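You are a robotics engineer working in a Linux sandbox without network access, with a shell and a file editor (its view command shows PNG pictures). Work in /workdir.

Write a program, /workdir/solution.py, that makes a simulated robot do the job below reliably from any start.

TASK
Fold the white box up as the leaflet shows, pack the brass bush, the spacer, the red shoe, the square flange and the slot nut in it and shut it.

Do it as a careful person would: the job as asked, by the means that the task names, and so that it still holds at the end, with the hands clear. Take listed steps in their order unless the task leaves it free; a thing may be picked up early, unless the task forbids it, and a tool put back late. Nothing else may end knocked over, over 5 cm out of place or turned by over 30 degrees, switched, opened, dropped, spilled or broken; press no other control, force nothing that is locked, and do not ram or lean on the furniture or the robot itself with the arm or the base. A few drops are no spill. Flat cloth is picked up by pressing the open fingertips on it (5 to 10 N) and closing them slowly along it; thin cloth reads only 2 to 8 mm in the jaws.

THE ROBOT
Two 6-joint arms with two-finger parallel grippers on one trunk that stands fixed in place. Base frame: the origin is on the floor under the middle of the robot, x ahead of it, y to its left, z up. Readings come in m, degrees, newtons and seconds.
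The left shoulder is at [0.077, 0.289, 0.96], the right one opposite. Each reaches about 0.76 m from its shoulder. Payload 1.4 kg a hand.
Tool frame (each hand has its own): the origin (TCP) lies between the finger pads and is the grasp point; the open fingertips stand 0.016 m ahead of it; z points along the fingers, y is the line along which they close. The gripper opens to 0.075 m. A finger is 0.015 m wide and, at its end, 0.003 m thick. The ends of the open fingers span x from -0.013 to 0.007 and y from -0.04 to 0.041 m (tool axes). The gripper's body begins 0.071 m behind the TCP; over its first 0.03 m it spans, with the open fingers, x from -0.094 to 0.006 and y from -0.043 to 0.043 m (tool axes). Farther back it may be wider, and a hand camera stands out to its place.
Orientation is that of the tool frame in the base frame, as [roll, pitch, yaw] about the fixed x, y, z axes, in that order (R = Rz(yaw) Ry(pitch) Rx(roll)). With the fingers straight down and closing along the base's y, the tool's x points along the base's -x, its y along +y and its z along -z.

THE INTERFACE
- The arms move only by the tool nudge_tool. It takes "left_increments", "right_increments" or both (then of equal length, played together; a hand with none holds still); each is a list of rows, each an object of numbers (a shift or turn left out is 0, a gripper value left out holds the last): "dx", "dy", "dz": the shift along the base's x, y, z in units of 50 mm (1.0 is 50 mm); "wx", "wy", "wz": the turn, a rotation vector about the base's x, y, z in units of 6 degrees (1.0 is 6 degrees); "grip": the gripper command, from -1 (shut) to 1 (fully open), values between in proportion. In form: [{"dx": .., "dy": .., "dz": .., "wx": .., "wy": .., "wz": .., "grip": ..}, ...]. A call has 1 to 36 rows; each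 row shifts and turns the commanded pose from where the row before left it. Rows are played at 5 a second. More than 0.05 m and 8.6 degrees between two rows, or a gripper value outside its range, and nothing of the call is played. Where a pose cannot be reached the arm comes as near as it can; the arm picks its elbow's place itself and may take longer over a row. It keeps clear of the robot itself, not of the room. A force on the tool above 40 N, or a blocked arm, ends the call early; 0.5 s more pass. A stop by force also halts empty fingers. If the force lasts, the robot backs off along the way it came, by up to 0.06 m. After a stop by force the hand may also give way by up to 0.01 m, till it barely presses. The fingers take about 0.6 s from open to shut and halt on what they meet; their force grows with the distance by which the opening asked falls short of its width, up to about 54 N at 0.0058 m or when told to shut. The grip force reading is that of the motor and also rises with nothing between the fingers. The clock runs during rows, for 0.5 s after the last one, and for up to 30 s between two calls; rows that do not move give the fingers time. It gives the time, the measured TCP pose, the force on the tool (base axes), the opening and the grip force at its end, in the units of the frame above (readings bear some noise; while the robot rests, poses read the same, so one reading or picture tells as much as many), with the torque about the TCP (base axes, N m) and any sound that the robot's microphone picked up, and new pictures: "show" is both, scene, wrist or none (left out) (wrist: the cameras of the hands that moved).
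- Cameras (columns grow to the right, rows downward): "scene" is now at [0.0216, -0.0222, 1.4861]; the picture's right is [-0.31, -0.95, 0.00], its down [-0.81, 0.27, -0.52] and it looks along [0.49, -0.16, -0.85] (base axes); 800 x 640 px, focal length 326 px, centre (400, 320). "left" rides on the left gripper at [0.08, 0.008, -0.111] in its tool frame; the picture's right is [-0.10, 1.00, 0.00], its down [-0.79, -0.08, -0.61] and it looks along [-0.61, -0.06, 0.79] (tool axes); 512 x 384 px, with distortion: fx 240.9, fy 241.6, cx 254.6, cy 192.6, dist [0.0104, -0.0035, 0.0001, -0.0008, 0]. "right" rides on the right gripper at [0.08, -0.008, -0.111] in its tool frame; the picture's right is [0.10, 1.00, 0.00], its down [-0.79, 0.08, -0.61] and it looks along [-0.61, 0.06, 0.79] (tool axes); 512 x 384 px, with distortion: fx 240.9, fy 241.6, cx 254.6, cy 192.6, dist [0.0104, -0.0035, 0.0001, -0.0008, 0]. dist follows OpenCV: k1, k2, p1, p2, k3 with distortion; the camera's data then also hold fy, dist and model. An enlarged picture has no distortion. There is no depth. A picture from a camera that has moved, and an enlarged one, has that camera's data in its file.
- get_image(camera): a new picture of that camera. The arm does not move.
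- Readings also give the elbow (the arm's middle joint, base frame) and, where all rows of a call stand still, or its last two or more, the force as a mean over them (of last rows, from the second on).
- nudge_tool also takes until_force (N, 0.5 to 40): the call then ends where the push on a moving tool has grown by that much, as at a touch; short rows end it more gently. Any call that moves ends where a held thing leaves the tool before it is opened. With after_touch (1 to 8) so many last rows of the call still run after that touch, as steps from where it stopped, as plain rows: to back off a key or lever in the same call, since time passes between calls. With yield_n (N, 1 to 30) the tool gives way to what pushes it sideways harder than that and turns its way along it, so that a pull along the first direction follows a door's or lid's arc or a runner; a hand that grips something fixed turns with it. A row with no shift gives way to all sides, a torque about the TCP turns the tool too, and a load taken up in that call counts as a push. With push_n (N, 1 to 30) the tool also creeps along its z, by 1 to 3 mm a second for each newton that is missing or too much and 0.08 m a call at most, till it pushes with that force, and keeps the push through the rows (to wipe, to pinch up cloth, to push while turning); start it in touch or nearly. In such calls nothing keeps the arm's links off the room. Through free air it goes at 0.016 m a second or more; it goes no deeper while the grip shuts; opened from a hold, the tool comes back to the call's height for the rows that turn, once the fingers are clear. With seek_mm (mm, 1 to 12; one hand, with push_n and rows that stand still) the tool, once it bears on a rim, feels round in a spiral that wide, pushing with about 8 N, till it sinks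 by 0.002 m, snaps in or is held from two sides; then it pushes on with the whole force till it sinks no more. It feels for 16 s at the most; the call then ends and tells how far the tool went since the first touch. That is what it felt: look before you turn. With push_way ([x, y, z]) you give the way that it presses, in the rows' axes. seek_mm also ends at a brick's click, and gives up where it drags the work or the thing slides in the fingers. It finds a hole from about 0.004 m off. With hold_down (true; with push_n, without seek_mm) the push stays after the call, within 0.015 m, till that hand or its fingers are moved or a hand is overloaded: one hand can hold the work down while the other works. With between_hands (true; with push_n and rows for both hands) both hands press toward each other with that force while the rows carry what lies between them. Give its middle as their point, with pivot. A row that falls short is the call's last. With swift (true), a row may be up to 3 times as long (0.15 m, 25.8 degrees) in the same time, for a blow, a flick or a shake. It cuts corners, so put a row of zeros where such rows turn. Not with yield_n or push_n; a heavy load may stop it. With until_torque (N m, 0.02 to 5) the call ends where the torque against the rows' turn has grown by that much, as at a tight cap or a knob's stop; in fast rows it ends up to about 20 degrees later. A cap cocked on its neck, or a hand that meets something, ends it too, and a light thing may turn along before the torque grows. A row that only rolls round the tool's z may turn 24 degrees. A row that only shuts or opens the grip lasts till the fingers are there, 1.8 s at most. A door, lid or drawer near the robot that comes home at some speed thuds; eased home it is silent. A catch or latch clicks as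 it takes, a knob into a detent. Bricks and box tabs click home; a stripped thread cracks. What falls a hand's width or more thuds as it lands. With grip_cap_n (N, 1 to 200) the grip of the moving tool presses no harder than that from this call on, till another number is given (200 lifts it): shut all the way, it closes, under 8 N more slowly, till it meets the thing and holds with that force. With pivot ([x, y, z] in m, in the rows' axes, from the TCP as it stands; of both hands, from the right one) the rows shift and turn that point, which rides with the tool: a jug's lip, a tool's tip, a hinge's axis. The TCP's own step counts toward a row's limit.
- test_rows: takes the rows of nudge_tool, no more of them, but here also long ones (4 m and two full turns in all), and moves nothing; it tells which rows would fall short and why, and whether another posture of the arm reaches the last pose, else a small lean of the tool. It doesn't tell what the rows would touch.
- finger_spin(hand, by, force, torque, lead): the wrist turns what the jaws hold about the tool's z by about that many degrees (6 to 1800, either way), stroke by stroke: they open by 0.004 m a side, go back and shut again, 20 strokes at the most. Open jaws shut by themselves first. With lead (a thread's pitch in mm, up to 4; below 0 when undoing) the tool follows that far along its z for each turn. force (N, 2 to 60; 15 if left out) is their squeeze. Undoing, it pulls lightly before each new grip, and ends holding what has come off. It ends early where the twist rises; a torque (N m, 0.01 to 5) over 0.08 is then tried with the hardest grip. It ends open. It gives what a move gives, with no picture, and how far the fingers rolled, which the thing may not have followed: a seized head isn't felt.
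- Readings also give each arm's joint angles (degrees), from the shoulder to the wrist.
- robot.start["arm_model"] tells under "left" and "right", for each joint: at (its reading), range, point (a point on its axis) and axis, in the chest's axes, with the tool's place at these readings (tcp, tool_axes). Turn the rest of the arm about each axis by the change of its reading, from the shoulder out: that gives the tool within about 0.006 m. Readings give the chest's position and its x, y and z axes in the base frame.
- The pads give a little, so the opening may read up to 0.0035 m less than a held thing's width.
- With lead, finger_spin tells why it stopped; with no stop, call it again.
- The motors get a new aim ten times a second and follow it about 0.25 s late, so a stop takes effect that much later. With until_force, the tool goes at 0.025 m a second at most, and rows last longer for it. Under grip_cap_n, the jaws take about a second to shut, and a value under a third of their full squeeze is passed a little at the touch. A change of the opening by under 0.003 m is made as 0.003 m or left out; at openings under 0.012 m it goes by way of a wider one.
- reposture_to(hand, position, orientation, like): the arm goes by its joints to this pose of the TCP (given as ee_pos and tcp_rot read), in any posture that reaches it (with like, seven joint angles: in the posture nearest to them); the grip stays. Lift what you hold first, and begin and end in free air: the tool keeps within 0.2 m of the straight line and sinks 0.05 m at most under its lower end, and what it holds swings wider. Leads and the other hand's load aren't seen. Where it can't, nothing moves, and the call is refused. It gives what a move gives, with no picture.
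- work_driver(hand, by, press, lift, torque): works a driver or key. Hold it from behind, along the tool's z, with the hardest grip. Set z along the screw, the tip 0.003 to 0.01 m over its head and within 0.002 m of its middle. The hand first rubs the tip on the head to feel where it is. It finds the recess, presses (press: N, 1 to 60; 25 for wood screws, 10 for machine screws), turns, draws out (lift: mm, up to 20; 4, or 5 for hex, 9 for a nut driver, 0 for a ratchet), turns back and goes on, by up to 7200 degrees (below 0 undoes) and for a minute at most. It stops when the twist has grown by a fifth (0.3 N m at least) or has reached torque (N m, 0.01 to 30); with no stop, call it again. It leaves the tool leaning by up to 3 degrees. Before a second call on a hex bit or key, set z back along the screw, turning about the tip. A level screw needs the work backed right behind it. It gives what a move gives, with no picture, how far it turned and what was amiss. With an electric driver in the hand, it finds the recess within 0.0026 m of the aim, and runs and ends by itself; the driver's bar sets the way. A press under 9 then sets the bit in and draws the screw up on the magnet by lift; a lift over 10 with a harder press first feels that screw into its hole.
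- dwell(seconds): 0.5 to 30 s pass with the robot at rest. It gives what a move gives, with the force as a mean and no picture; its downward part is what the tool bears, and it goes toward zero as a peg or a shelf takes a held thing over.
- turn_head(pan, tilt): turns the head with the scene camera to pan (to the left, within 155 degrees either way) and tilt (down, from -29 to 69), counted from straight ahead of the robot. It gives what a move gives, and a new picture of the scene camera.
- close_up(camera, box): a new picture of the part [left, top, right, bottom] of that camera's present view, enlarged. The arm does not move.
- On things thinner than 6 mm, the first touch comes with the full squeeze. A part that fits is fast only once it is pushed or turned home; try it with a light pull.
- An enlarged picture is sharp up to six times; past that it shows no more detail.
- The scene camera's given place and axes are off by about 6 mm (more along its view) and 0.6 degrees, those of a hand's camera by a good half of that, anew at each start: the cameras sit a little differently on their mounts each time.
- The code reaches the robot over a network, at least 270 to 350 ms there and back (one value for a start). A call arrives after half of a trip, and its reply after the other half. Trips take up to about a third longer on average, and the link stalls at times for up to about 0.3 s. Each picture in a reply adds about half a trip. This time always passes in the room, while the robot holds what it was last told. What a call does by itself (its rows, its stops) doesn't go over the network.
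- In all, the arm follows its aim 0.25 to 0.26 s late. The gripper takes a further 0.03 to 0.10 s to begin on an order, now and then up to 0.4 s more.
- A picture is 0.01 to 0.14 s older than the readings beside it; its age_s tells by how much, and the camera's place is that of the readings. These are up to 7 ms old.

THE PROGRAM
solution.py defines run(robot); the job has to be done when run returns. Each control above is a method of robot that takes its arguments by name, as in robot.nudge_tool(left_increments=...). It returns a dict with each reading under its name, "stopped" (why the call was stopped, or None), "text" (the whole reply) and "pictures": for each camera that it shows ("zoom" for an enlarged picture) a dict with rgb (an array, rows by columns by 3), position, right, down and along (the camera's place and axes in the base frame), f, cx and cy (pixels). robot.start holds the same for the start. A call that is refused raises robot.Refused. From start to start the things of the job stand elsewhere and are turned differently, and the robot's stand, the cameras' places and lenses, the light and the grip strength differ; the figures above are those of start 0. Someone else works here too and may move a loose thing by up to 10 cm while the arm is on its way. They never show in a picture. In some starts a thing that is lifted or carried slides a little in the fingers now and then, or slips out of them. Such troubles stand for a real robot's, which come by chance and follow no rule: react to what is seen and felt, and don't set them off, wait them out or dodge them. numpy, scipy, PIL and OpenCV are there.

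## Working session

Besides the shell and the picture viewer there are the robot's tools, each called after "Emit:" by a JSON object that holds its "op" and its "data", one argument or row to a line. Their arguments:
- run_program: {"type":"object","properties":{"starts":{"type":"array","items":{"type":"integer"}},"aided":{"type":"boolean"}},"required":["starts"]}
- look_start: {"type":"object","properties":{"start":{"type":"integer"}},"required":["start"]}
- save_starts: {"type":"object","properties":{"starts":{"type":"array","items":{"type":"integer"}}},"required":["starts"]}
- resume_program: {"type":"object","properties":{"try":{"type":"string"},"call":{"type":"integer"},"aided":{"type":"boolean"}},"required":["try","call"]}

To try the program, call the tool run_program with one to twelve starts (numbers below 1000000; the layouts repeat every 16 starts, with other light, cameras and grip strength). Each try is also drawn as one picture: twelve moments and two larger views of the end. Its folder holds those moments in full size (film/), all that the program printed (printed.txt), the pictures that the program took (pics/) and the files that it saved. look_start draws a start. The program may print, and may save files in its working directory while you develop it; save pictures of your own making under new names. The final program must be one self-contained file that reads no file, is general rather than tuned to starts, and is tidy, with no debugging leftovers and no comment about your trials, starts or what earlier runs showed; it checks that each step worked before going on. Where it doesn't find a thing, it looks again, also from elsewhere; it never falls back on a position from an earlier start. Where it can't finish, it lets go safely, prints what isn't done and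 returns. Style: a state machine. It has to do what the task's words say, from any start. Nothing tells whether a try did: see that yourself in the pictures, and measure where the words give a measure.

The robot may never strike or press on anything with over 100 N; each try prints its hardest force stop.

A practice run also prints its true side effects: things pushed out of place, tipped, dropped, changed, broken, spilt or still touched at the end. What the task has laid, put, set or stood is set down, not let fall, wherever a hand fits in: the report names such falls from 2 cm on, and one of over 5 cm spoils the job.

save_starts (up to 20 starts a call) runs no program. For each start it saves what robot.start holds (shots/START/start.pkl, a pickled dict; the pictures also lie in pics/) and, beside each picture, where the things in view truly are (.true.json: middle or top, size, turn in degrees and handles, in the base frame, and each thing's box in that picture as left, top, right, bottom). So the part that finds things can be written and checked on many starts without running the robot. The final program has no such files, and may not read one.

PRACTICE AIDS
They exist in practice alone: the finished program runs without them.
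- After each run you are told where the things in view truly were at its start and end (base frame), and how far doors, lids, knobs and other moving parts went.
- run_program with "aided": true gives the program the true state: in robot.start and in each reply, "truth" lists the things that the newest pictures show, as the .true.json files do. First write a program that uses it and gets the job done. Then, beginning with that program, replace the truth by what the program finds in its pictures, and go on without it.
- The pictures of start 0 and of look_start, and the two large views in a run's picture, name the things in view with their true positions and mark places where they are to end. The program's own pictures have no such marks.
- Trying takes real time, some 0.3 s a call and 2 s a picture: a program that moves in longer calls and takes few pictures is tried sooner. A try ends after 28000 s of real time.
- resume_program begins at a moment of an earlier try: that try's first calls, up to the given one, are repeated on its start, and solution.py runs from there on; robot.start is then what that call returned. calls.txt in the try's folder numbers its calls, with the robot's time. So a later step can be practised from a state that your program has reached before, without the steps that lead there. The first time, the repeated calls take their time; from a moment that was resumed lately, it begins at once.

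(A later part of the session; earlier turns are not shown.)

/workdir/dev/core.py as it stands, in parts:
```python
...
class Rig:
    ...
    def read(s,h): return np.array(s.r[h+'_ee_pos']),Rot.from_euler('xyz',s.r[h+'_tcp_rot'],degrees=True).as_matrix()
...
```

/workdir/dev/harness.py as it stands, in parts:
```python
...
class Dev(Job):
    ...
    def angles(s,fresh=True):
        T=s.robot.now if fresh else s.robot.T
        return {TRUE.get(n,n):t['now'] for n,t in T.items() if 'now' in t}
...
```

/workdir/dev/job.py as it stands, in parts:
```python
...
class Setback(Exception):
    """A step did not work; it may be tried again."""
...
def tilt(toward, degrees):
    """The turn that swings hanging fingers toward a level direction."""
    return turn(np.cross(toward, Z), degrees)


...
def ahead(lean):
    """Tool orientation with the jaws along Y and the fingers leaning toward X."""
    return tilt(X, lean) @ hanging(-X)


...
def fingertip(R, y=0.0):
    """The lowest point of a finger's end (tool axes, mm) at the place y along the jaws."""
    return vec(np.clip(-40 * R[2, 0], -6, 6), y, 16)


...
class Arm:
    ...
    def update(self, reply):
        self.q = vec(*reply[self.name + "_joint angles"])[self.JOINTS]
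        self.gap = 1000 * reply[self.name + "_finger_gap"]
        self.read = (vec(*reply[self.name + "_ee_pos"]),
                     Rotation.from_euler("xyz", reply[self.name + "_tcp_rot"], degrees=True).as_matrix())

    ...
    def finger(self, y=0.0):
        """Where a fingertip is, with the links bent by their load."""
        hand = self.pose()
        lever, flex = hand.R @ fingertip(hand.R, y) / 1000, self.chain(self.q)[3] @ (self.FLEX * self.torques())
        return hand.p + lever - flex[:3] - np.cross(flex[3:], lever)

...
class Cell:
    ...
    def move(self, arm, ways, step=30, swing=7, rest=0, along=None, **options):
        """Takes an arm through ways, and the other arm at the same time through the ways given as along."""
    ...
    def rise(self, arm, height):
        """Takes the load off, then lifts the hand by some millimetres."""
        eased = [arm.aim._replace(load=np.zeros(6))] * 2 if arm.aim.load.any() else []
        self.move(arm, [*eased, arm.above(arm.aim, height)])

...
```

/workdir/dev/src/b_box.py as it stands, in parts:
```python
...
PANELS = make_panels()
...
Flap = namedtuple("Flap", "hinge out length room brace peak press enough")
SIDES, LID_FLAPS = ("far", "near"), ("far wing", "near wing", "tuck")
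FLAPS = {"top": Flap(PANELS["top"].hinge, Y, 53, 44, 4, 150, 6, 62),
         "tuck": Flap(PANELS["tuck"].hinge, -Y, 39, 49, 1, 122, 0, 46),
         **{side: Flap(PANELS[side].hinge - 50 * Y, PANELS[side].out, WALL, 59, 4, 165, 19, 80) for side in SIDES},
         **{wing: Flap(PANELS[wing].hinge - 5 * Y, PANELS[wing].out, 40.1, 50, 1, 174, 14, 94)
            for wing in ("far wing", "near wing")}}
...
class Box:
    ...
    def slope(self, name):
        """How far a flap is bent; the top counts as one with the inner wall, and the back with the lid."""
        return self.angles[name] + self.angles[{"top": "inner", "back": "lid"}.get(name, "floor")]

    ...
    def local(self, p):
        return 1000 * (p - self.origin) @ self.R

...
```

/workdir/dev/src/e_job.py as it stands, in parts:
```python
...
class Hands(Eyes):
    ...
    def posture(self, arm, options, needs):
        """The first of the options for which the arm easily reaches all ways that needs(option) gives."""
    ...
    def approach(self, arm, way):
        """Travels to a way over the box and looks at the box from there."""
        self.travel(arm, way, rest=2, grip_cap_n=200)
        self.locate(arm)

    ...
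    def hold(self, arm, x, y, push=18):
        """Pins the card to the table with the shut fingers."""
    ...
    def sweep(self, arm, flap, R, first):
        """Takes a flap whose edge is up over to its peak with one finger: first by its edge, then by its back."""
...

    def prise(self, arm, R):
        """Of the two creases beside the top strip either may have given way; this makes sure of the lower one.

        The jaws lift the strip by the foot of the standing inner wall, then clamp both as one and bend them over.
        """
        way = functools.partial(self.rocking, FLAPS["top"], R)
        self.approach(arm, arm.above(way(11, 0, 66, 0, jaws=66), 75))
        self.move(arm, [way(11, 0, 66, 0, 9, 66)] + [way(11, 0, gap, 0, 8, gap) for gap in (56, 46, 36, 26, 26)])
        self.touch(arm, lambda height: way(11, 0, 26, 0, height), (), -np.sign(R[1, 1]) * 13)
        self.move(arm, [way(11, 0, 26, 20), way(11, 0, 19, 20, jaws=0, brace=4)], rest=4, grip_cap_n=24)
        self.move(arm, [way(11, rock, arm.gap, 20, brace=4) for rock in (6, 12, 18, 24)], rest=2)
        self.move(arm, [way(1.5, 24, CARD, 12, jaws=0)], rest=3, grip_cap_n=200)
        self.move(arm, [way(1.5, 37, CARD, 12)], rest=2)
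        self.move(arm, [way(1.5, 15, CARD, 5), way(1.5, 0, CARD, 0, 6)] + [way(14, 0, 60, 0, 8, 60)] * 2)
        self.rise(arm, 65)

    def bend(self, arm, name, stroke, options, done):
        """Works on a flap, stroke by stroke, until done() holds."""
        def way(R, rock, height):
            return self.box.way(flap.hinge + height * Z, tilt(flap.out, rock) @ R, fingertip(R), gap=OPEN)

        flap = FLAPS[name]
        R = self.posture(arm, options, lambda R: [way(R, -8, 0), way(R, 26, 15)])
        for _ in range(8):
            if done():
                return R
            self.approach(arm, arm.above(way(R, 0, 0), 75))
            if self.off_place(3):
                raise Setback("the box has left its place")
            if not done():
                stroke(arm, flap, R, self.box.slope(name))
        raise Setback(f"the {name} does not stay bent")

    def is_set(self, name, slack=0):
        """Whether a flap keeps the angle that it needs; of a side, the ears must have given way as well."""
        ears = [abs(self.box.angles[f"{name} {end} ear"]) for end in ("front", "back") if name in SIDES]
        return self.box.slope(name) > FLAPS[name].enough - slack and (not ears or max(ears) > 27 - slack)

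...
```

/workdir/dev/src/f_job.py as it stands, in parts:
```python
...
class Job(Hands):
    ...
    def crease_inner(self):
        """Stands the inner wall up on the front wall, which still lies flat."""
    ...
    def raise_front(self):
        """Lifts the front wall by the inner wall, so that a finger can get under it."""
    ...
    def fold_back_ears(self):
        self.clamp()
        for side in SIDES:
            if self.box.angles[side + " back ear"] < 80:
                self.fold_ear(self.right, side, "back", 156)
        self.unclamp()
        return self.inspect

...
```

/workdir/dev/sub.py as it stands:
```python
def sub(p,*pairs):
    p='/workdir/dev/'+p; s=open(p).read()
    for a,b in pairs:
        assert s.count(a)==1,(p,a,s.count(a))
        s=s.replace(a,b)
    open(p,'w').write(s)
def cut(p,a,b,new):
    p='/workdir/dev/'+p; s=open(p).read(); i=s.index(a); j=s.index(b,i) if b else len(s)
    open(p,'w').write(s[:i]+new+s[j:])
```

```bash
cd /workdir/dev; cat src/f_job.py; cat show.sh brief.sh
```

```text
# ------------------------------------------------------------------------------------------ states

class Job(Hands):
    """The states of the job. Each does one step and returns the next state."""

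    def survey(self):
        """Finds the blank, the free part of the table and the parts, and picks where to work."""
        for arm in self.arms:
            self.park(arm)
        self.find_table()
        self.goal = Box(np.clip(0.41, self.edge + 0.088, self.edge + 0.18), min(-0.11, self.line - 0.26), 2,
                        self.box.origin[2])
        self.calibrate(self.right, [(x, y, 110, turn(Z, heading) @ ahead(lean)) for x, y, heading, lean in (
            (-60, -120, 0, 0), (-60, -60, 50, 15), (-90, -40, -30, 15))])
        level = self.box.R.T
        self.calibrate(self.left, [(x, y, 120, level @ turn(Z, heading) @ ahead(lean)) for x, y, heading, lean in (
            (-30, 260, -80, 10), (-90, 190, -45, 20), (-20, 180, -70, 35), (-130, 150, -15, 25))])
        return self.inspect

    def inspect(self):
        """Looks at the box and the parts with the arms out of the way, and picks the step that is due."""
        for arm in self.arms:
            self.park(arm)
        self.locate()
        bent = self.box.angles
        if bent["front"] < 80:
            self.find_parts()
            if self.in_the_way():
                return self.make_room
            if self.off_place(1 if bent["far"] < 25 else 1.6):
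                return self.place_blank
            steps = ((self.measured, self.measure),
                     (all(self.is_set(side, 6) for side in SIDES), self.fold_sides),
                     (min(bent["far front ear"], bent["near front ear"]) > 65, self.fold_front_ears),
                     (self.box.slope("top") > 58, self.crease_inner),
                     (bent["front"] > 12, self.raise_front),
                     (False, self.roll_front))
        elif self.box.slope("back") > 172:
            return None
        elif self.box.slope("back") > 60:
            return self.shut
        else:
            self.find_parts()
            steps = ((not self.off_place(1.6), self.place_blank),
                     (min(bent["far back ear"], bent["near back ear"]) > 76, self.fold_back_ears),
                     (all(self.is_set(name, 3) for name in LID_FLAPS), self.fold_lid_flaps),
                     (all(map(self.packed, PARTS)), self.pack),
                     (False, self.shut))
        return next(state for done, state in steps if not done)

    def in_the_way(self):
        return sorted((name for name, spot in self.parts.items() if spot.p[1] < self.goal.origin[1] + 0.232),
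                      key=lambda name: -self.parts[name].p[1])

    def packed(self, name):
        return np.all(np.abs(self.box.local(crown(name, self.parts[name])) - (0, -7, 20)) < (75, 70, 25))

    def make_room(self):
        """Sets a part aside that stands where the blank is to be folded."""
        rows = np.arange(self.goal.origin[1] + 0.245, self.line - 0.01, 0.075)[:2]
        places = [vec(x, y, self.table) for y in rows for x in self.edge + 0.036 + 0.012 * np.arange(26)]
        self.set_aside(self.in_the_way(), sorted(places, key=lambda place: abs(place[0] - 0.42) + place[1]))
        return self.inspect

    def place_blank(self):
        """Drags the blank to where both arms reach it, or turns it there about a pinned point."""
        pivot = vec(0, 60 if self.box.angles["front"] < 45 else 15, 0)
        shift, spin = self.goal.place(pivot) - self.box.place(pivot), self.goal.yaw - self.box.yaw
        if np.linalg.norm(shift) > 0.02 or abs(spin) < 3:
            self.drag(pivot, shift, 0)
        else:
            self.hold(self.left, *pivot[:2], 4)
            self.drag(pivot, 0 * shift, spin)
            self.rise(self.left, 80)
        return self.inspect

    def measure(self):
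        """Learns the errors of both arms in the postures in which they will work."""
        right, left = (functools.partial(self.inward, arm) for arm in (self.right, self.left))
        self.calibrate(self.right, [
            (0, -230, 90, right(0)), (-90, -200, 80, tilt(-X, 10) @ right(5)), (-90, -60, 110, right(20)),
            (90, -60, 110, tilt(X, 12) @ right(25)), (0, -270, 90, tilt(Y, 15) @ ahead(15))])
        self.calibrate(self.left, [
            (-40, 140, 110, tilt(-Y, 10) @ ahead(15)), (-90, 130, 100, left(10)), (0, 100, 110, left(25)),
            (90, 110, 110, tilt(X, 20) @ left(25)), (0, 80, 100, tilt(-Y, 35) @ ahead(15)),
            (-60, 40, 100, turn(Z, 40) @ left(25)), (0, 150, 80, ahead(25))])
        self.measured = True
        return self.inspect

    def fold_sides(self):
        """Curls both sides up, then presses them flat, so that they spring back to upright."""
        arm = self.right
        for side in SIDES:
            self.bend(arm, side, self.curl, [self.inward(arm, lean) for lean in (10, 20, 0)],
                      lambda: self.box.angles[side] > 58)
        self.park(arm)
        self.hold(self.left, 0, 66)
        for side in SIDES:
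            self.bend(arm, side, self.sweep, [self.inward(arm, lean) for lean in (28, 20, 38)], lambda: self.is_set(side))
        self.rise(self.left, 80)
        return self.inspect

    def fold_front_ears(self):
        self.hold(self.right, 0, -60)
        for side in SIDES:
            if self.box.angles[side + " front ear"] < 70:
                self.fold_ear(self.left, side, "front", 152)
        self.rise(self.right, 80)
        return self.inspect

    def crease_inner(self):
        """Stands the inner wall up on the front wall, which still lies flat."""
        options = [ahead(lean) for lean in (15, 22, 30, 38)]
        self.hold(self.right, 0, -60)
        self.bend(self.left, "top", self.curl, options, lambda: self.box.slope("top") > 13)
        self.prise(self.left, self.bend(self.left, "top", self.sweep, options, lambda: self.box.slope("top") > 45))
        self.rise(self.right, 80)
        return self.inspect

    def raise_front(self):
        """Lifts the front wall by the inner wall, so that a finger can get under it."""
        def way(option, front, gap, clear=0, pull=0):
            base, share = option
            lean = min(self.box.slope("top"), 74) - 90 + share * front
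            R = tilt(Y, lean) @ base
            foot = PANELS["front"].hinge + WALL * (cos(front) * Y + sin(front) * Z)
            return self.box.way(foot + (28 + clear) * (cos(lean) * Z - sin(lean) * Y), R, fingertip(R),
                                pull * (cos(front) * Z - sin(front) * Y), gap)

        arm = self.left
        self.hold(self.right, 0, -32)
        options = [(ahead(lean), share) for share in (0.8, 0.6, 0.4) for lean in (18, 26, 34)]
        option = self.posture(arm, options, lambda option: [way(option, 0, 40, 60), way(option, 0, 40), way(option, 48, 40)])
        self.approach(arm, way(option, 0, 40, 60))
        self.move(arm, [way(option, 0, 40), way(option, 0, 0)], rest=4, grip_cap_n=20)
        if not 1 < arm.gap < 12:
            raise Setback("the inner wall is not in the jaws")
        self.move(arm, [way(option, front, None, pull=2) for front in (10, 20, 30, 40, 48)], rest=2)
        self.move(arm, [way(option, 35, None), way(option, 22, None)] + [way(option, 22, 40)] * 3
                  + [way(option, 22, 40, 45)], grip_cap_n=200)
        self.rise(arm, 25)
        self.rise(self.right, 80)
        self.box.angles["front"] = 20
        return self.inspect

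    def roll_front(self):
        """Pushes the front wall up, rolls the inner wall down over the ears and squeezes its tabs into the slots."""
        def way(base, slant, gap, height, y=82, push=4, down=0, jaws=None):
            R = tilt(-Y, slant) @ base
            return self.box.way(vec(0, y, height), R, fingertip(R, gap / 2), -push * Y - down * Z, gap if jaws is None else jaws)

        arm = self.left
        self.hold(self.right, 0, -60)
        base = self.posture(arm, [ahead(lean) for lean in (10, 18, 26, 34)], lambda R: [
            way(R, 45, OPEN, 3, 130), way(R, 45, OPEN, 44), way(R, 0, 10, 5), way(R, 0, 30, 80)])
        self.approach(arm, way(base, 45, OPEN, 75, 150, 0))
        self.move(arm, [way(base, 45, OPEN, height, y, push) for y, height, push in (
            (145, 12, 0), (142, 1, 0), (128, 1, 0), (114, 3, 3), (107, 14, 4), (101, 25, 4), (92, 34, 5), (81, 38, 4))],
            step=15, rest=2)
        if self.box.local(arm.finger(OPEN / 2))[1] > 102:
            raise Setback("the front wall has not come up")
        self.move(arm, [way(base, 45, gap, 38) for gap in (66, 58, 50, 42)])
        self.move(arm, [way(base, slant, gap, height, down=down) for slant, gap, height, down in (
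            (35, 38, 35, 0), (20, 34, 31, 2), (10, 32, 26, 5), (0, 30, 18, 10))], swing=5)
        self.move(arm, [way(base, 0, gap, 14, 83, 1, 14) for gap in (26, 26, 26, 22, 22)])
        self.move(arm, [way(base, 0, 10, 10, 83, 1, 3, jaws=0)], rest=4)
        if arm.gap > 14:
            raise Setback("the inner wall has not gone down")
        self.move(arm, [way(base, 0, 24, 10, 90, 0, 0)], rest=3)
        self.rise(arm, 80)
        self.rise(self.right, 80)
        self.box.angles.update({"front": 90, "top": 86, "inner": 94, "far": 89, "near": 89,
                                "far front ear": 90, "near front ear": 90})
        return self.inspect

    def fold_back_ears(self):
        self.clamp()
        for side in SIDES:
            if self.box.angles[side + " back ear"] < 80:
                self.fold_ear(self.right, side, "back", 156)
        self.unclamp()
        return self.inspect

    def fold_lid_flaps(self):
        """Sets the wings so far in that they enter by themselves; the tuck keeps its spring, which holds the lid."""
        name = next(name for name in LID_FLAPS if not self.is_set(name))
        options = [ahead(lean) for lean in (10, 18, 26)] if name == "tuck" else [
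            self.inward(self.right, lean) for lean in (0, 10, -10)]
        self.bend(self.right, name, self.curl, options, lambda: self.is_set(name))
        return self.inspect

    def pack(self):
        """Lays one more part in the box; one that no hand can bring there is first fetched nearer."""
        waiting = [name for name in PARTS if not self.packed(name)]
        for name in waiting:
            headings = self.box.yaw + (vec(0, 12, -12) if PARTS[name].round else vec(0))
            if self.transfer(name, [(self.box.place(vec(*PARTS[name].slot, CARD)), headings)]):
                return self.inspect
        self.set_aside(waiting, [self.box.place(vec(x, y, 0)) for y in (160, 200) for x in (-20, 30, -50)])
        return self.inspect

    def shut(self):
        """Takes the lid over until the wings are in, and holds it there with the right hand."""
        arm, light = self.right, self.box.slope("back") < 112
        if light:
            self.clamp()
        if self.box.slope("back") < 18:
            self.lift_lid()
        rest = min(self.box.slope("back"), 140)
        R = self.posture(arm, [tilt(Y, 34) @ ahead(lean) for lean in (10, 0, 20, 30)],
                         lambda R: [self.on_lid(R, swing, 118) for swing in (rest, 89, 150)])
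        start = self.on_lid(R, rest, 118, away=30)
        self.travel(arm, arm.above(start, 70))
        self.move(arm, [start] + [self.on_lid(R, swing, 118, push=swing > 90) for swing in np.arange(rest, 113, 6)],
                  step=15, rest=1)
        if light:
            self.unclamp()
        self.move(arm, [self.on_lid(R, swing, 118, push=1) for swing in np.arange(max(rest, 115), 141, 5)], step=15)
        self.move(arm, [self.on_lid(R, 142, 60, gap, 2) for gap in (0, 15, 30, 45, 60, OPEN, OPEN)]
                  + [self.on_lid(R, 155, reach, OPEN, 2) for reach in (58, 67)], step=10, rest=2)
        self.box.angles.update({"back": 90, "lid": 61, "far back ear": 90, "near back ear": 90})
        self.locate()
        return self.tuck_in

    def lift_lid(self):
        """Lifts the lid by its far wing, so that a finger can get under it."""
        def way(R, angle, gap, height=0):
            along, up = sin(angle) * Z - cos(angle) * Y, cos(angle) * Z + sin(angle) * Y
            return self.box.way(PANELS["back"].hinge + 79 * X + 150 * along + 22 * up + height * Z, R, vec(0, 0, 8), gap=gap)

        arm, first = self.right, self.box.angles["back"]
        options = [tilt(X, tip) @ self.inward(arm, lean) for tip in (5, 10) for lean in (10, 0, 20)]
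        R = self.posture(arm, options, lambda R: [way(R, 0, 30), way(R, 0, 30, 70), way(R, 65, 30), way(R, 65, 30, 50)])
        self.approach(arm, way(R, first, 30, 70))
        self.move(arm, [way(R, first, 30)] * 2 + [way(R, first, 0)], rest=5, grip_cap_n=8)
        if not 1 < arm.gap < 12:
            raise Setback("the wing is not in the jaws")
        self.move(arm, [way(R, angle, None) for angle in np.arange(first + 5, 70, 6)], step=15, rest=1)
        self.move(arm, [way(R, angle, None) for angle in range(60, 30, -6)] + [way(R, 32, 30)] * 3, step=15, grip_cap_n=200)
        self.rise(arm, 90)
        self.park(arm)
        self.box.angles.update(back=22, lid=4)
        self.locate()

    def tuck_in(self):
        """The left fingers fold the tuck down by its edge and guide it in, while the right hand presses the lid."""
        def guide(R, y, z, push=0):
            return self.box.way(vec(0, y, z), R, fingertip(R, -3), -push * Y, 0)

        def straddle(swing, push, backing):
            return self.on_lid(tilt(Y, 0.8 * (155 - swing)) @ base, swing, 67 + 0.15 * (swing - 155), OPEN, push, 0, backing)

        arm, swing, base = self.left, np.clip(self.box.slope("back"), 146, 160), self.box.R.T @ self.right.aim.R
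        crease = PANELS["back"].hinge + WALL * Z + LID * turn(-X, swing) @ -Y
        slopes = np.linspace(swing + self.box.angles["tuck"], 275, 7)
        path = [crease + FLAPS["tuck"].length * turn(-X, slope) @ -Y - 13 * Z for slope in slopes]
        R = self.posture(arm, [tilt(-Y, 25) @ ahead(lean) for lean in (18, 26, 34)],
                         lambda R: [guide(R, 120, 110), guide(R, 60, 55)])
        self.travel(arm, guide(R, path[0][1] + 25, path[0][2]))
        self.move(arm, [guide(R, y, z, push) for (_, y, z), push in zip(path, np.linspace(0, 3, 7))], step=8, rest=2,
                  along=[straddle(swing + 3, push, push - 1) for push in np.linspace(2, 3.5, 7)])
        self.move(arm, [guide(R, y, z, 3) for y, z in ((58, 64), (61, 60), (64, 59), (69, 59))], step=8, rest=2,
                  along=[straddle(swing, 6, 2.5) for swing in (163, 167, 171, 174)])
        self.move(arm, [guide(R, 78, 60), guide(R, 95, 66)], along=[straddle(174, 4, 1), straddle(175, 4, 0)])
        self.move(self.right, [straddle(180, 5, 0)], rest=3)
        self.rise(self.right, 60)
        self.rise(arm, 60)
        self.box.angles.update(back=88, lid=92, tuck=88)
        return self.inspect

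    def recover(self):
        self.let_go()
        return self.inspect if self.goal else self.survey


def run(robot):
    job, visits = Job(robot), Counter()
    state = job.survey
    while state:
        visits[state.__name__] += 1
        try:
            state = state()
        except Setback as trouble:
            print(f"{state.__name__}: {trouble}")
            state = job.recover
#!/bin/sh
# compact view of the newest run's log
d=$(ls -d /workdir/runs/${1:-}* | tail -1); grep -v " locate \| anchor " $d/log.txt | cut -c1-150 | sed 's/box\[0 0 [12]\] -\?0//; s/  */ /g; s/\[ /[/g'
#!/bin/sh
/workdir/dev/show.sh $1 | grep -v "touch:\|curl:87\|curl:88\|transfer:\|== inspect\| hand " | grep -v "^[0-9]* [a-z_]*:[0-9]* .* ft[0-9]* *$" | sed 's/KEYS.*//; s/\[[-0-9]* [-0-9]* [-0-9]*\] g/g/' | cut -c1-125
```

```bash
cd /workdir; ls runs | tail -30; grep -h "top=\|inner=" runs/10[0-3]_start1/log.txt | cut -c1-140 | sed 's/  */ /g' | head -60
```

```text
077_start12
078_start12
079_start12
080_start12
081_start12
082_start12
083_start0
083_start7
084_start7
085_start7
086_start7
087_start7
088_start0
089_start0
090_start0
091_start0
092_start0
093_start0
094_start1
094_start6
094_start8
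095_start6
096_start1
097_start1
098_start1
099_start1
100_start1
101_start1
102_start1
103_start1
212 fold_ear:986 l [83 89 15] [152 91 27] g69.8/0 F [ -2 -13 -8] ft18 box[-1 -2 4] 0 tilt2 back=2 fF=27 far=108 front=-8 top=5 inner=2 
213 fold_ear:989 l [92 80 14] [115 81 18] g23.0/0 F [ -3 -12 -7] ft16 box[ 0 -4 3] -1 tilt1 back=1 far=103 front=-5 top=3 
216 fold_ear:994 l [39 44 27] [108 44 34] g70.1/0 F [0 1 2] ft7 box[-9 2 1] 4 back=0 far=92 fF=5 front=0 top=1 
247 curl:911 l [ -2 125 6] [ -1 173 33] g55.0/7 F [ 0 -5 -18] ft20 inner=29 top=13 
248 curl:917 l [ 1 115 62] [ 0 188 81] g74.6 F [-1 0 1] ft4 inner=8 top=1 far=83 
254 curl:911 l [ -3 123 5] [ -2 171 32] g55.0/7 F [ 0 -4 -19] ft20 inner=39 top=10 
255 curl:917 l [ 1 117 58] [ 0 189 77] g74.9 F [-1 -1 6] ft6 inner=15 top=1 
261 sweep:934 l [-6 82 24] [ -6 156 33] g74.9 F [ 0 -17 -14] ft18 box[-2 -3 2] 1 inner=66 front=-2 top=4 fB=-39 
262 sweep:935 l [-5 80 23] [ -6 154 32] g74.9 F [ 0 -17 -14] ft18 box[-2 -3 2] 1 tilt1 inner=69 front=-2 
263 sweep:936 l [ -1 159 38] [ 0 85 48] g74.9 F [0 0 1] ft4 box[-2 -3 1] 1 inner=35 top=0 front=0 
268 sweep:934 l [-5 80 19] [ -5 155 27] g74.9 F [ -1 -16 -6] ft19 box[-2 -2 2] 2 tilt1 inner=67 front=-2 top=4 fF=4 
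269 sweep:935 l [-5 78 19] [ -5 153 27] g74.9 F [ -1 -16 -9] ft18 box[-2 -3 2] 2 tilt1 inner=70 front=-3 
270 sweep:936 l [ -2 161 33] [-1 87 42] g74.9 F [0 0 2] ft5 box[-2 -2 1] 2 inner=48 top=3 front=0 
273 locate [ 401. -154. 740.] 3.7 inner=38 top=1
275 sweep:934 l [-3 82 21] [ -3 156 29] g74.9 F [ -1 -16 -8] ft18 box[-1 -2 2] 1 inner=68 front=-2 top=4 
276 sweep:935 l [-3 80 21] [ -3 154 29] g74.9 F [ -1 -16 -11] ft19 box[-1 -2 2] 1 tilt1 inner=71 
277 sweep:936 l [ -1 162 31] [-1 87 40] g74.9 F [-1 0 4] ft4 box[-1 -2 1] 1 inner=48 front=0 
280 locate [ 400. -156. 740.] 4.7 inner=39 top=1
282 sweep:934 l [-4 82 24] [ -4 156 30] g74.9 F [ -2 -15 -2] ft19 box[-1 -1 2] 0 tilt1 inner=68 front=-2 top=4 
283 sweep:935 l [-5 81 22] [ -5 155 30] g74.9 F [ -1 -16 -9] ft19 box[-1 -1 2] 1 tilt1 inner=72 top=3 fF=3 
284 sweep:936 l [ -1 162 35] [-1 88 44] g74.9 F [ 0 -1 -1] ft3 box[-1 -1 1] 1 inner=49 front=0 
287 locate [ 399. -157. 740.] 5.6 inner=40 top=1 far=83
289 sweep:934 l [-4 83 20] [ -4 157 27] g74.9 F [ -3 -15 2] ft18 box[-1 -1 2] 0 inner=68 front=-2 top=4 
290 sweep:935 l [-4 82 20] [ -3 156 28] g74.9 F [ -1 -16 -9] ft19 box[-1 -1 2] 0 tilt1 inner=71 fB=-38 
291 sweep:936 l [ -1 162 31] [ 0 87 40] g74.9 F [-1 0 3] ft4 inner=49 front=0 
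294 locate [ 398. -158. 740.] 6.2 inner=40 top=1
296 sweep:934 l [-1 84 23] [ -1 158 30] g74.9 F [ -2 -15 -3] ft17 box[0 0 3] -0 tilt1 inner=67 back=1 front=-2 top=4 
297 sweep:935 l [-2 83 20] [ -2 157 28] g74.9 F [ -1 -16 -8] ft18 box[-1 0 2] 1 tilt1 inner=71 front=-2 top=3 
298 sweep:936 l [ -2 164 31] [-1 89 39] g74.9 F [-1 0 5] ft5 inner=50 front=0 
301 locate [ 397. -158. 740.] 6.8 inner=40 top=1
303 sweep:934 l [-2 84 21] [ -2 158 27] g74.9 F [ -3 -15 1] ft17 box[ 0 -1 2] 0 tilt1 inner=67 front=-2 top=4 
304 sweep:935 l [-3 82 19] [ -2 156 28] g74.9 F [ -1 -16 -8] ft17 box[ 0 -1 2] 0 tilt1 inner=71 front=-2 top=3 
305 sweep:936 l [ -3 163 31] [-2 88 40] g74.9 F [-1 0 5] ft4 inner=50 front=0 
308 locate [ 397. -158. 740.] 7.0 inner=40 top=1
310 sweep:934 l [-2 83 22] [ -1 157 29] g74.9 F [ -2 -15 -2] ft20 box[ 0 -1 2] -0 inner=68 front=-2 top=4 
311 sweep:935 l [-2 82 21] [ -1 156 30] g74.9 F [ -1 -16 -11] ft18 box[ 0 -1 2] -0 tilt1 inner=71 front=-3 
312 sweep:936 l [ -2 162 33] [-1 88 41] g74.9 F [ 0 -1 1] ft3 inner=50 top=3 front=0 
314 let_go:1083 l [ 1 157 81] [ 1 83 91] g74.9 F [-1 1 5] ft2 inner=41 top=1 
344 sweep:934 l [ 1 96 27] [ 0 22 38] g74.9 F [-2 -2 2] ft6 inner=134 front=5 top=10 far=90 
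345 sweep:935 l [ 0 92 21] [-1 17 32] g74.9 F [-2 -2 0] ft6 inner=145 front=3 
346 sweep:936 l [ 0 159 32] [ 1 85 42] g74.9 F [-2 1 5] ft4 inner=76 top=1 front=-0 
361 raise_front:1234 l [ -1 111 65] g2.6/24 F [ 0 -2 2] ft7 inner=64 front=42 fF=83 near=86 far=86 
362 raise_front:1235 l [ 2 108 89] [ 2 148 90] g40.0/0 F [-1 0 4] ft2 inner=72 front=18 fF=80 
375 roll_front:1258 l [-3 97 25] [-2 64 54] g43.5/18 F [ 0 -9 1] ft6 box[ 0 -3 3] 1 tilt1 inner=118 top=-4 front=51 fF=84 nF=84 near=86 fa
376 roll_front:1259 l [-3 78 33] [-3 37 35] g41.0/43 F [ 1 -5 -22] ft26 box[-1 -4 1] 1 inner=125 front=86 back=0 fF=89 nF=101 near=92 
377 roll_front:1261 l [-3 77 27] [-3 37 30] g40.3/53 F [ 1 -1 -25] ft28 box[-1 -4 1] 1 inner=128 top=-7 front=88 far=91 
378 roll_front:1262 l [ 0 77 29] [ 1 37 33] g40.0/49 F [ 1 0 -20] ft23 box[-1 -4 1] 1 inner=129 front=87 nF=99 
384 locate [298. 463. 740.] 45.0 box[ 0 0 221] 0 tilt9 inner=131 front=82 nF=89 far=92 back=-1 fB=-35
218 fold_ear:986 l [ 76 114 16] g0.0 F [-4 -3 1] ft8 box[0 0 3] 0 tilt1 back=1 top=2 front=-4 inner=1 far=106 
219 fold_ear:986 l [ 74 111 18] [110 112 25] g36.2/0 F [-4 -5 -2] ft9 box[-1 0 4] 0 tilt1 fF=23 front=-6 top=3 far=107 
222 fold_ear:986 l [81 94 18] [149 96 33] g69.8/0 F [-4 -9 -5] ft14 box[-1 0 4] 0 tilt2 far=109 front=-7 inner=2 
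224 fold_ear:989 l [89 54 19] [112 54 23] g23.4/0 F [-4 -4 -2] ft8 box[-1 -1 4] 0 tilt2 back=2 far=113 front=-9 top=4 inner=3 
227 fold_ear:990 l [77 50 21] [145 50 34] g69.4/0 F [-4 1 0] ft8 box[-3 -1 1] 1 back=0 fF=-1 far=126 front=0 top=1 
228 fold_ear:990 l [67 65 25] [136 65 37] g69.4/0 F [-4 4 1] ft7 box[-4 0 1] 2 fF=-2 far=135 inner=1 
241 curl:911 l [ -3 124 5] [ -2 173 31] g55.7/8 F [ 0 -4 -19] ft21 inner=20 top=16 
242 curl:917 l [ 3 119 63] [ 3 191 81] g74.9 F [0 0 0] ft6 inner=4 top=2 
248 curl:911 l [ -2 124 5] [ -2 173 31] g55.4/6 F [ 0 -5 -17] ft22 inner=25 top=17 
249 curl:917 l [ -1 119 62] [ -2 191 80] g74.6 F [ 0 -1 3] ft6 inner=6 top=3 
256 curl:911 l [ -4 124 5] [ -3 171 32] g54.4/8 F [ 1 -4 -21] ft21 inner=30 top=17 
257 curl:917 l [ 0 113 62] [ 0 185 80] g74.9 F [ 0 0 -2] ft4 inner=9 top=3 
```

```bash
cd /workdir; for r in runs/0[7-9]*; do if grep -q "== crease_inner" $r/log.txt 2>/dev/null; then echo $r; awk '/== crease_inner/{p=1} /== raise_front/{p=0} p' $r/log.txt | grep "top=\|inner=" | cut -c1-140 | sed 's/  */ /g' | head -8; fi; done
```

```text
runs/075_start12
252 curl:822 l [ -4 124 6] [ -3 175 31] g56.8 F [ 1 1 -19] ft23 inner=16 top=18 
253 curl:836 l [ -2 121 60] [ -2 188 93] g74.8 F [-1 -2 4] ft2 inner=1 top=3 
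258 curl:822 l [ -3 124 6] [ -2 173 33] g56.0 F [ 1 1 -18] ft22 inner=17 top=23 
259 curl:836 l [ 2 118 60] [ 2 185 95] g75.2 F [0 0 1] ft3 inner=2 top=5 
264 curl:822 l [ -4 124 6] [ -4 173 34] g56.0 F [ 1 1 -19] ft25 inner=19 top=25 
265 curl:836 l [ 1 121 63] [ 1 186 98] g74.4 F [ 0 -1 0] ft6 inner=3 top=6 
270 curl:822 l [ -4 129 6] [ -3 174 32] g52.4 F [ 0 0 -17] ft21 inner=20 top=25 
271 curl:836 l [ 1 121 59] [ 1 187 95] g74.8 F [-1 -2 3] ft5 inner=5 top=8 
runs/076_start12
246 curl:826 l [ -5 123 6] [ -4 175 33] g58.4 F [ 1 1 -18] ft24 inner=16 top=21 
247 curl:840 l [ 0 120 61] [ 0 186 95] g74.4 F [ 0 -1 1] ft4 inner=1 top=4 
252 curl:826 l [ -2 124 6] [ -2 175 31] g56.8 F [ 0 1 -17] ft23 inner=17 top=23 
253 curl:840 l [ 0 121 58] [ 0 187 91] g74.8 F [ 0 -2 3] ft2 inner=2 top=5 
257 sweep:856 l [ 2 95 29] [ 2 20 41] g75.2 F [-1 -3 -2] ft3 inner=14 fF=86 front=2 nF=86 top=131 
258 sweep:858 l [ 3 91 22] [ 3 17 35] g75.2 F [-1 -3 -4] ft7 fF=90 front=-0 nF=90 top=141 
259 sweep:859 l [ -1 157 37] [-1 83 47] g74.8 F [0 0 2] ft5 inner=5 top=75 nF=80 fF=82 
runs/083_start0
232 curl:846 l [ -1 123 61] [ -1 191 92] g74.6 F [-1 -2 4] ft2 top=1 
420 curl:829 l [ -3 188 2] [ -4 134 5] g54.0/6 F [ 2 0 -26] ft18 top=0 
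runs/088_start0
230 curl:872 l [ -6 128 5] [ -5 176 29] g54.0/7 F [ 1 -5 -15] ft19 inner=16 top=17 
231 curl:878 l [ -1 123 66] [ -1 190 100] g75.0 F [ 0 -1 0] ft1 inner=0 top=2 
236 curl:872 l [ -8 132 5] [ -7 175 31] g50.3/7 F [ 1 -5 -15] ft19 inner=18 top=17 
237 curl:878 l [ -1 130 63] [ -2 194 102] g75.0 F [-2 -4 8] ft2 inner=2 top=2 near=87 
249 curl:872 l [ -8 135 5] [ -7 177 29] g48.8/7 F [ 1 -6 -14] ft19 inner=20 top=18 
250 curl:878 l [ 1 127 64] [ 0 192 101] g74.6 F [-1 -1 1] ft5 inner=4 top=3 
255 curl:872 l [ -8 134 6] [ -8 175 31] g48.2/10 F [ 1 -5 -15] ft20 inner=25 top=17 
256 curl:878 l [ 2 124 64] [ 1 188 103] g75.0 F [ 0 0 -1] ft7 inner=6 top=3 
runs/093_start0
230 curl:875 l [ -2 127 6] [ -2 174 34] g55.0/7 F [ -1 -7 -13] ft18 inner=19 top=20 
231 curl:881 l [ 0 120 67] [ 0 184 105] g75.0 F [-1 -1 1] ft2 inner=3 top=4 
236 curl:875 l [ -3 126 5] [ -2 172 34] g54.4/6 F [ 0 -6 -13] ft18 inner=26 top=21 
237 curl:881 l [ 1 120 63] [ 1 184 102] g74.5 F [-1 -2 2] ft3 inner=7 top=5 
241 sweep:897 l [ 2 92 29] [ 2 18 41] g74.6 F [ 0 -3 -6] ft5 inner=25 fF=85 front=2 nF=85 top=120 
242 sweep:899 l [ 2 89 26] [ 2 16 38] g74.6 F [ 0 -4 -6] ft6 inner=24 fF=88 nF=88 top=125 
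243 sweep:900 l [ -1 158 42] [ 0 84 51] g74.5 F [ 1 -1 -3] ft4 inner=12 top=67 front=0 nF=82 fF=81 
runs/096_start1
271 curl:893 l [ -3 124 5] [ -2 173 34] g56.6/8 F [ 0 -5 -17] ft17 inner=31 top=12 near=81 far=81 
272 curl:899 l [ 7 110 63] [ 7 175 99] g74.9 F [ 1 4 -10] ft5 box[1 0 2] -0 inner=10 top=0 
278 curl:893 l [ -3 123 4] [ -2 172 32] g56.0/7 F [ 1 -4 -18] ft18 box[0 2 1] 0 inner=41 top=9 near=80 far=80 
279 curl:899 l [ 5 115 62] [ 4 181 97] g74.9 F [-1 0 -1] ft2 box[0 2 2] 0 inner=16 top=1 
285 curl:893 l [ -3 120 4] [ -3 167 31] g53.8/6 F [ 1 -4 -19] ft17 box[0 1 2] -0 inner=54 top=6 near=78 far=78 
286 curl:899 l [ 3 116 60] [ 3 182 95] g74.9 F [-2 -3 6] ft5 box[0 0 2] -0 inner=24 top=1 
292 curl:881 l [ 0 174 -1] [ 0 110 1] g64.0/10 F [ 0 -1 -16] ft17 box[0 1 2] -0 inner=25 
293 curl:893 l [ -3 115 4] [ -3 160 29] g50.6/7 F [ 1 -4 -18] ft20 box[ 0 -5 2] -0 inner=61 top=4 near=75 far=75 
runs/097_start1
264 curl:893 l [ 2 124 6] [ 0 172 35] g56.0/0 F [ -1 -5 -16] ft21 inner=15 top=23 nF=88 
265 curl:899 l [ 3 118 61] [ 3 182 100] g74.9 F [-2 -2 4] ft1 inner=-0 top=5 nF=83 
273 curl:893 l [ 0 123 3] [ -1 168 31] g52.8/0 F [ 1 2 -2] ft4 top=8 inner=2 nF=92 STOP:row 8 (left hand): the held thing left the to
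283 curl:893 l [ -1 126 3] [ -2 171 32] g53.4/0 F [ 1 1 -2] ft6 box[-2 0 1] 1 inner=3 top=10 nF=89 STOP:row 8 (left hand): the held t
292 curl:893 l [ 1 119 7] [ 0 167 37] g56.3/0 F [ 0 -4 -18] ft21 inner=17 top=37 front=1 nF=88 
293 curl:899 l [ 0 111 64] [ 0 175 103] g74.6 F [ 0 0 -1] ft3 inner=3 top=13 front=-0 nF=83 
299 curl:893 l [ -1 123 7] [ -2 167 35] g52.5/0 F [ 1 -3 -20] ft23 inner=18 top=40 nF=88 
300 curl:899 l [ 0 112 60] [ 0 175 99] g74.9 F [0 0 0] ft2 inner=4 top=15 nF=83 
```

```bash
cd /workdir; awk '/== crease_inner/{p=1} /== raise_front/{p=0} p' runs/102_start1/log.txt | cut -c1-140 | sed 's/  */ /g' | grep -v "touch:" | head -50
```

```text
== crease_inner 232 566.1
234 locate [ 414. -151. 740.] -3.2 box[0 0 2] 0 
235 hold:830 r [ 1 -59 3] g0.0 F [ 0 -2 -17] ft18 
237 locate [ 414. -151. 740.] -3.2 
239 curl:891 l [ 3 191 -1] [ 3 117 3] g74.2 F [ -1 3 -18] ft21 
240 curl:899 l [ 2 178 0] [ 1 117 3] g61.4/5 F [ 0 -1 -19] ft19 
241 curl:911 l [ -3 124 5] [ -2 173 31] g55.7/8 F [ 0 -4 -19] ft21 inner=20 top=16 
242 curl:917 l [ 3 119 63] [ 3 191 81] g74.9 F [0 0 0] ft6 inner=4 top=2 
244 locate [ 414. -151. 740.] -3.2 
246 curl:891 l [ 3 191 -2] [ 2 117 2] g74.6 F [ -1 3 -17] ft21 
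247 curl:899 l [ 2 177 0] [ 2 116 2] g61.4/6 F [ -1 0 -18] ft18 
248 curl:911 l [ -2 124 5] [ -2 173 31] g55.4/6 F [ 0 -5 -17] ft22 inner=25 top=17 
249 curl:917 l [ -1 119 62] [ -2 191 80] g74.6 F [ 0 -1 3] ft6 inner=6 top=3 
251 locate [ 414. -151. 740.] -3.2 
254 curl:891 l [ 3 189 0] [ 2 115 4] g74.2 F [ 0 3 -19] ft19 
255 curl:899 l [ 0 177 -1] [ -1 116 2] g61.1/6 F [ 0 -1 -17] ft21 
256 curl:911 l [ -4 124 5] [ -3 171 32] g54.4/8 F [ 1 -4 -21] ft21 inner=30 top=17 
257 curl:917 l [ 0 113 62] [ 0 185 80] g74.9 F [ 0 0 -2] ft4 inner=9 top=3 
259 locate [ 414. -151. 740.] -3.2 
262 curl:891 l [ 3 188 -2] [ 2 114 2] g74.2 F [ -1 3 -16] ft20 
263 curl:899 l [ 2 179 -1] [ 2 117 2] g61.4/6 F [ -1 -1 -17] ft21 
264 curl:911 l [ -3 123 5] [ -2 171 32] g54.7/6 F [ 0 -5 -17] ft20 inner=35 top=17 
265 curl:917 l [ 1 114 60] [ 0 187 78] g74.9 F [-1 -1 2] ft5 inner=12 top=3 
267 locate [ 414. -151. 740.] -3.2 
269 locate [ 414. -151. 740.] -3.2 
270 sweep:933 l [ 0 191 1] [ 1 117 11] g74.9 F [ 1 -1 -4] ft2 
271 sweep:934 l [-2 94 23] [-2 20 34] g74.9 F [ 0 -3 -1] ft8 inner=135 front=4 top=17 far=91 
272 sweep:935 l [-2 91 23] [-2 17 33] g74.9 F [ 0 -3 -2] ft6 inner=138 top=16 
273 sweep:936 l [ -1 157 38] [ 0 83 48] g74.9 F [0 0 1] ft4 inner=75 top=7 front=-0 
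276 locate [ 414. -151. 740.] -3.2 
== inspect 277 663.8
280 locate [ 414. -151. 740.] -3.0 box[0 0 2] 0 
```

```bash
cd /workdir/dev; cp src/e_job.py e_job_103.bak; cp src/f_job.py f_job_103.bak; cat > /tmp/ed.py <<'EOF'
exec(open('/workdir/dev/sub.py').read())
import os; os.chdir('/workdir/dev')
cut('src/e_job.py','    def prise(self','    def bend(self','')
sub('src/b_box.py',('''FLAPS = {"top": Flap(PANELS["top"].hinge, Y, 53, 44, 4, 150, 6, 62),
''','''FLAPS = {"top": Flap(PANELS["top"].hinge, Y, 53, 44, 4, 150, 6, 12),
         "front": Flap(PANELS["front"].hinge, Y, 101, 0, 0, 88, 3, 25),
'''))
cut('src/f_job.py','    def crease_inner(self','    def fold_back_ears(self','''    def raise_front(self):
        """Curls the edge of the inner wall off the table and takes the whole front up by it."""
        arm, least = self.left, min(self.box.slope("top") + 3, FLAPS["top"].enough)
        self.hold(self.right, 0, -60)
        R = self.bend(arm, "top", self.curl, [ahead(lean) for lean in (15, 22, 30, 38)],
                      lambda: self.box.slope("top") + 2 * self.box.angles["front"] > least)
        self.sweep(arm, FLAPS["front"], R, self.box.angles["front"] + self.box.slope("top") / 2)
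        self.rise(self.right, 80)
        self.box.angles["front"] = 38
        return self.inspect

    def roll_front(self):
        """Pushes the front wall up, rolls the inner wall down over the ears and squeezes its tabs into the slots."""
        def way(base, y, height, gap, push=4, slant=45, down=0, jaws=None):
            R = tilt(-Y, slant) @ base
            return self.box.way(vec(0, y, height), R, fingertip(R, gap / 2), -push * Y - down * Z, gap if jaws is None else jaws)

        arm = self.left
        self.hold(self.right, 0, -38)
        base = self.posture(arm, [ahead(lean) for lean in (10, 18, 26, 34)], lambda R: [
            way(R, 180, 35, 0), way(R, 81, 38, OPEN), way(R, 83, 5, 10, slant=0), way(R, 83, 80, 30, slant=0)])
        self.approach(arm, way(base, 195, 85, 0, 0))
        if self.box.slope("top") < 50:
            entry = ((190, 35, 0, 0), (156, 35, 0, 2), (140, 56, 0, 3), (122, 70, 0, 3), (108, 69, 16, 4), (96, 54, 35, 6),
                     (92, 40, 45, 6), (81, 38, 42, 6))
        else:
            entry = ((150, 10, OPEN, 0), (114, 10, OPEN, 2), (101, 25, OPEN), (92, 34, OPEN, 5),
                     *((81, 38, gap) for gap in (OPEN, OPEN, 66, 58, 50, 42)))
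        self.move(arm, [way(base, *step) for step in entry], step=8, rest=2)
        if self.box.local(arm.finger(arm.gap / 2))[1] > 102:
            raise Setback("the front wall has not come up")
        self.move(arm, [way(base, 82, height, gap, 4, slant, down) for slant, gap, height, down in (
            (35, 38, 35, 3), (20, 34, 31, 5), (10, 32, 26, 6), (0, 30, 18, 10))], swing=5)
        self.move(arm, [way(base, 83, 14, gap, 1, 0, 14) for gap in (26, 26, 26, 22, 22)])
        self.move(arm, [way(base, 83, 10, 10, 1, 0, 3, jaws=0)], rest=4)
        if arm.gap > 14:
            raise Setback("the inner wall has not gone down")
        self.move(arm, [way(base, 90, 10, 24, 0, 0)], rest=3)
        self.rise(arm, 80)
        self.rise(self.right, 80)
        self.box.angles.update({"front": 90, "top": 86, "inner": 94, "far": 89, "near": 89,
                                "far front ear": 90, "near front ear": 90})
        return self.inspect

''')
sub('src/f_job.py',('''                     (self.box.slope("top") > 58, self.crease_inner),
                     (bent["front"] > 12, self.raise_front),
''','''                     (self.is_set("front"), self.raise_front),
'''))
EOF
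python3 /tmp/ed.py; cd /workdir; cat > solution.py <<'EOF'
import sys; sys.path.insert(0,'/workdir/dev'); import harness
def run(robot): harness.run(robot,resume=('102_start1',232),state='raise_front',most=4,setbacks=0,fine={'sweep':2,'roll_front':2})
EOF
python3 -c "import solution"
```

```text
(no output)
```

Emit:
{"op": "resume_program", "data": {
  "try": "102_start1",
  "call": 232,
  "aided": true
}}

```text
start 1: the program ran to its end; ended at 681 s after 64 calls; force stops 1, the hardest at 43 N; side effects: sample box is still touched; sample box inner is still touched; picture: runs/104_start1/film.png
truly, at the start (base frame, m): white box middle [0.419, -0.306, 0.741], turned 168.0 degrees; brass bush middle [0.586, -0.112, 0.75], turned -172.0 degrees; white box inside top [0.419, -0.308, 0.743], turned 168.0 degrees; spacer middle [0.608, 0.077, 0.748], turned -112.0 degrees; red shoe middle [0.462, 0.112, 0.749], turned -104.0 degrees; square flange middle [0.448, -0.062, 0.748], turned -89.0 degrees; slot nut middle [0.492, 0.02, 0.75], turned 65.0 degrees; white box right side middle [0.31, -0.283, 0.741], turned to 0.0 degrees (shut 90.0, open 0.0); white box right back ear middle [0.288, -0.386, 0.741], turned to 0.0 degrees (shut 90.0, open 0.0); white box back wall middle [0.397, -0.41, 0.741], turned to -0.0 degrees (shut 90.0, open 0.0); white box right front ear middle [0.333, -0.178, 0.741], turned to -0.0 degrees (shut 90.0, open 0.0); white box front wall middle [0.441, -0.202, 0.741], turned to -0.0 degrees (shut 90.0, open 0.0); black collet nut middle [0.339, 0.429, 0.752], turned 0.0 degrees; black collet nut middle [0.339, 0.344, 0.752], turned 0.0 degrees; white box wall top middle [0.447, -0.175, 0.741], turned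 to -0.0 degrees (shut 90.0, open 0.0); white box left side middle [0.528, -0.329, 0.741], turned to 0.0 degrees (shut 90.0, open 0.0)
truly, at the end (base frame, m): white box middle [0.415, -0.152, 0.741], turned 177.0 degrees; brass bush middle [0.308, 0.102, 0.75], turned 144.0 degrees; white box inside top [0.415, -0.154, 0.743], turned 177.0 degrees; spacer middle [0.405, 0.103, 0.748], turned -115.0 degrees; red shoe middle [0.462, 0.112, 0.749], turned -104.0 degrees; square flange middle [0.525, 0.101, 0.748], turned -21.0 degrees; slot nut middle [0.361, 0.103, 0.75], turned 179.0 degrees; white box inner wall middle [0.418, -0.106, 0.793], turned to 8.1 degrees (shut 90.0, open 0.0); white box wall top middle [0.419, -0.078, 0.791], turned to 73.3 degrees (shut 90.0, open 0.0); white box front wall middle [0.42, -0.073, 0.766], turned to 95.2 degrees (shut 90.0, open 0.0); white box left front ear middle [0.49, -0.101, 0.768], turned to 142.4 degrees (shut 90.0, open 0.0); white box back wall middle [0.409, -0.258, 0.741], turned to 0.0 degrees (shut 90.0, open 0.0); white box right side middle [0.325, -0.147, 0.766], turned to 82.1 degrees (shut 90.0, open 0.0); white box left side middle [0.505, -0.157, 0.766], turned to 82.0 degrees (shut 90.0, open 0.0); white box right front ear middle [0.346, -0.093, 0.768], turned to 142.3 degrees (shut 90.0, open 0.0); white box right back ear middle [0.302, -0.245, 0.763], turned to -39.0 degrees (shut 90.0, open 0.0)
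truly, parts that move: white box right side turns from 90 (shut) to 0 (open) degrees: 0 at the start, 0 to 88.1 on the way, 82.1 at the end; white box right back ear turns from 90 (shut) to 0 (open) degrees: 0 at the start, -39.1 to 0 on the way, -39 at the end; white box back wall turns from 90 (shut) to 0 (open) degrees: -0 at the start, -0 to 0.2 on the way, 0 at the end; white box right front ear turns from 90 (shut) to 0 (open) degrees: -0 at the start, -39 to 153 on the way, 142.3 at the end; white box front wall turns from 90 (shut) to 0 (open) degrees: -0 at the start, -0.2 to 96 on the way, 95.2 at the end; white box wall top turns from 90 (shut) to 0 (open) degrees: -0 at the start, -0 to 79.4 on the way, 73.3 at the end; white box left side turns from 90 (shut) to 0 (open) degrees: 0 at the start, 0 to 92.3 on the way, 82 at the end; white box lid flap turns from 90 (shut) to 0 (open) degrees: 0.3 at the start, 0.3 to 0.3 on the way, 0.3 at the end
SETBACK roll_front a move was stopped (stopped in row 2 (left hand): the force on the tool passed its limit a
```

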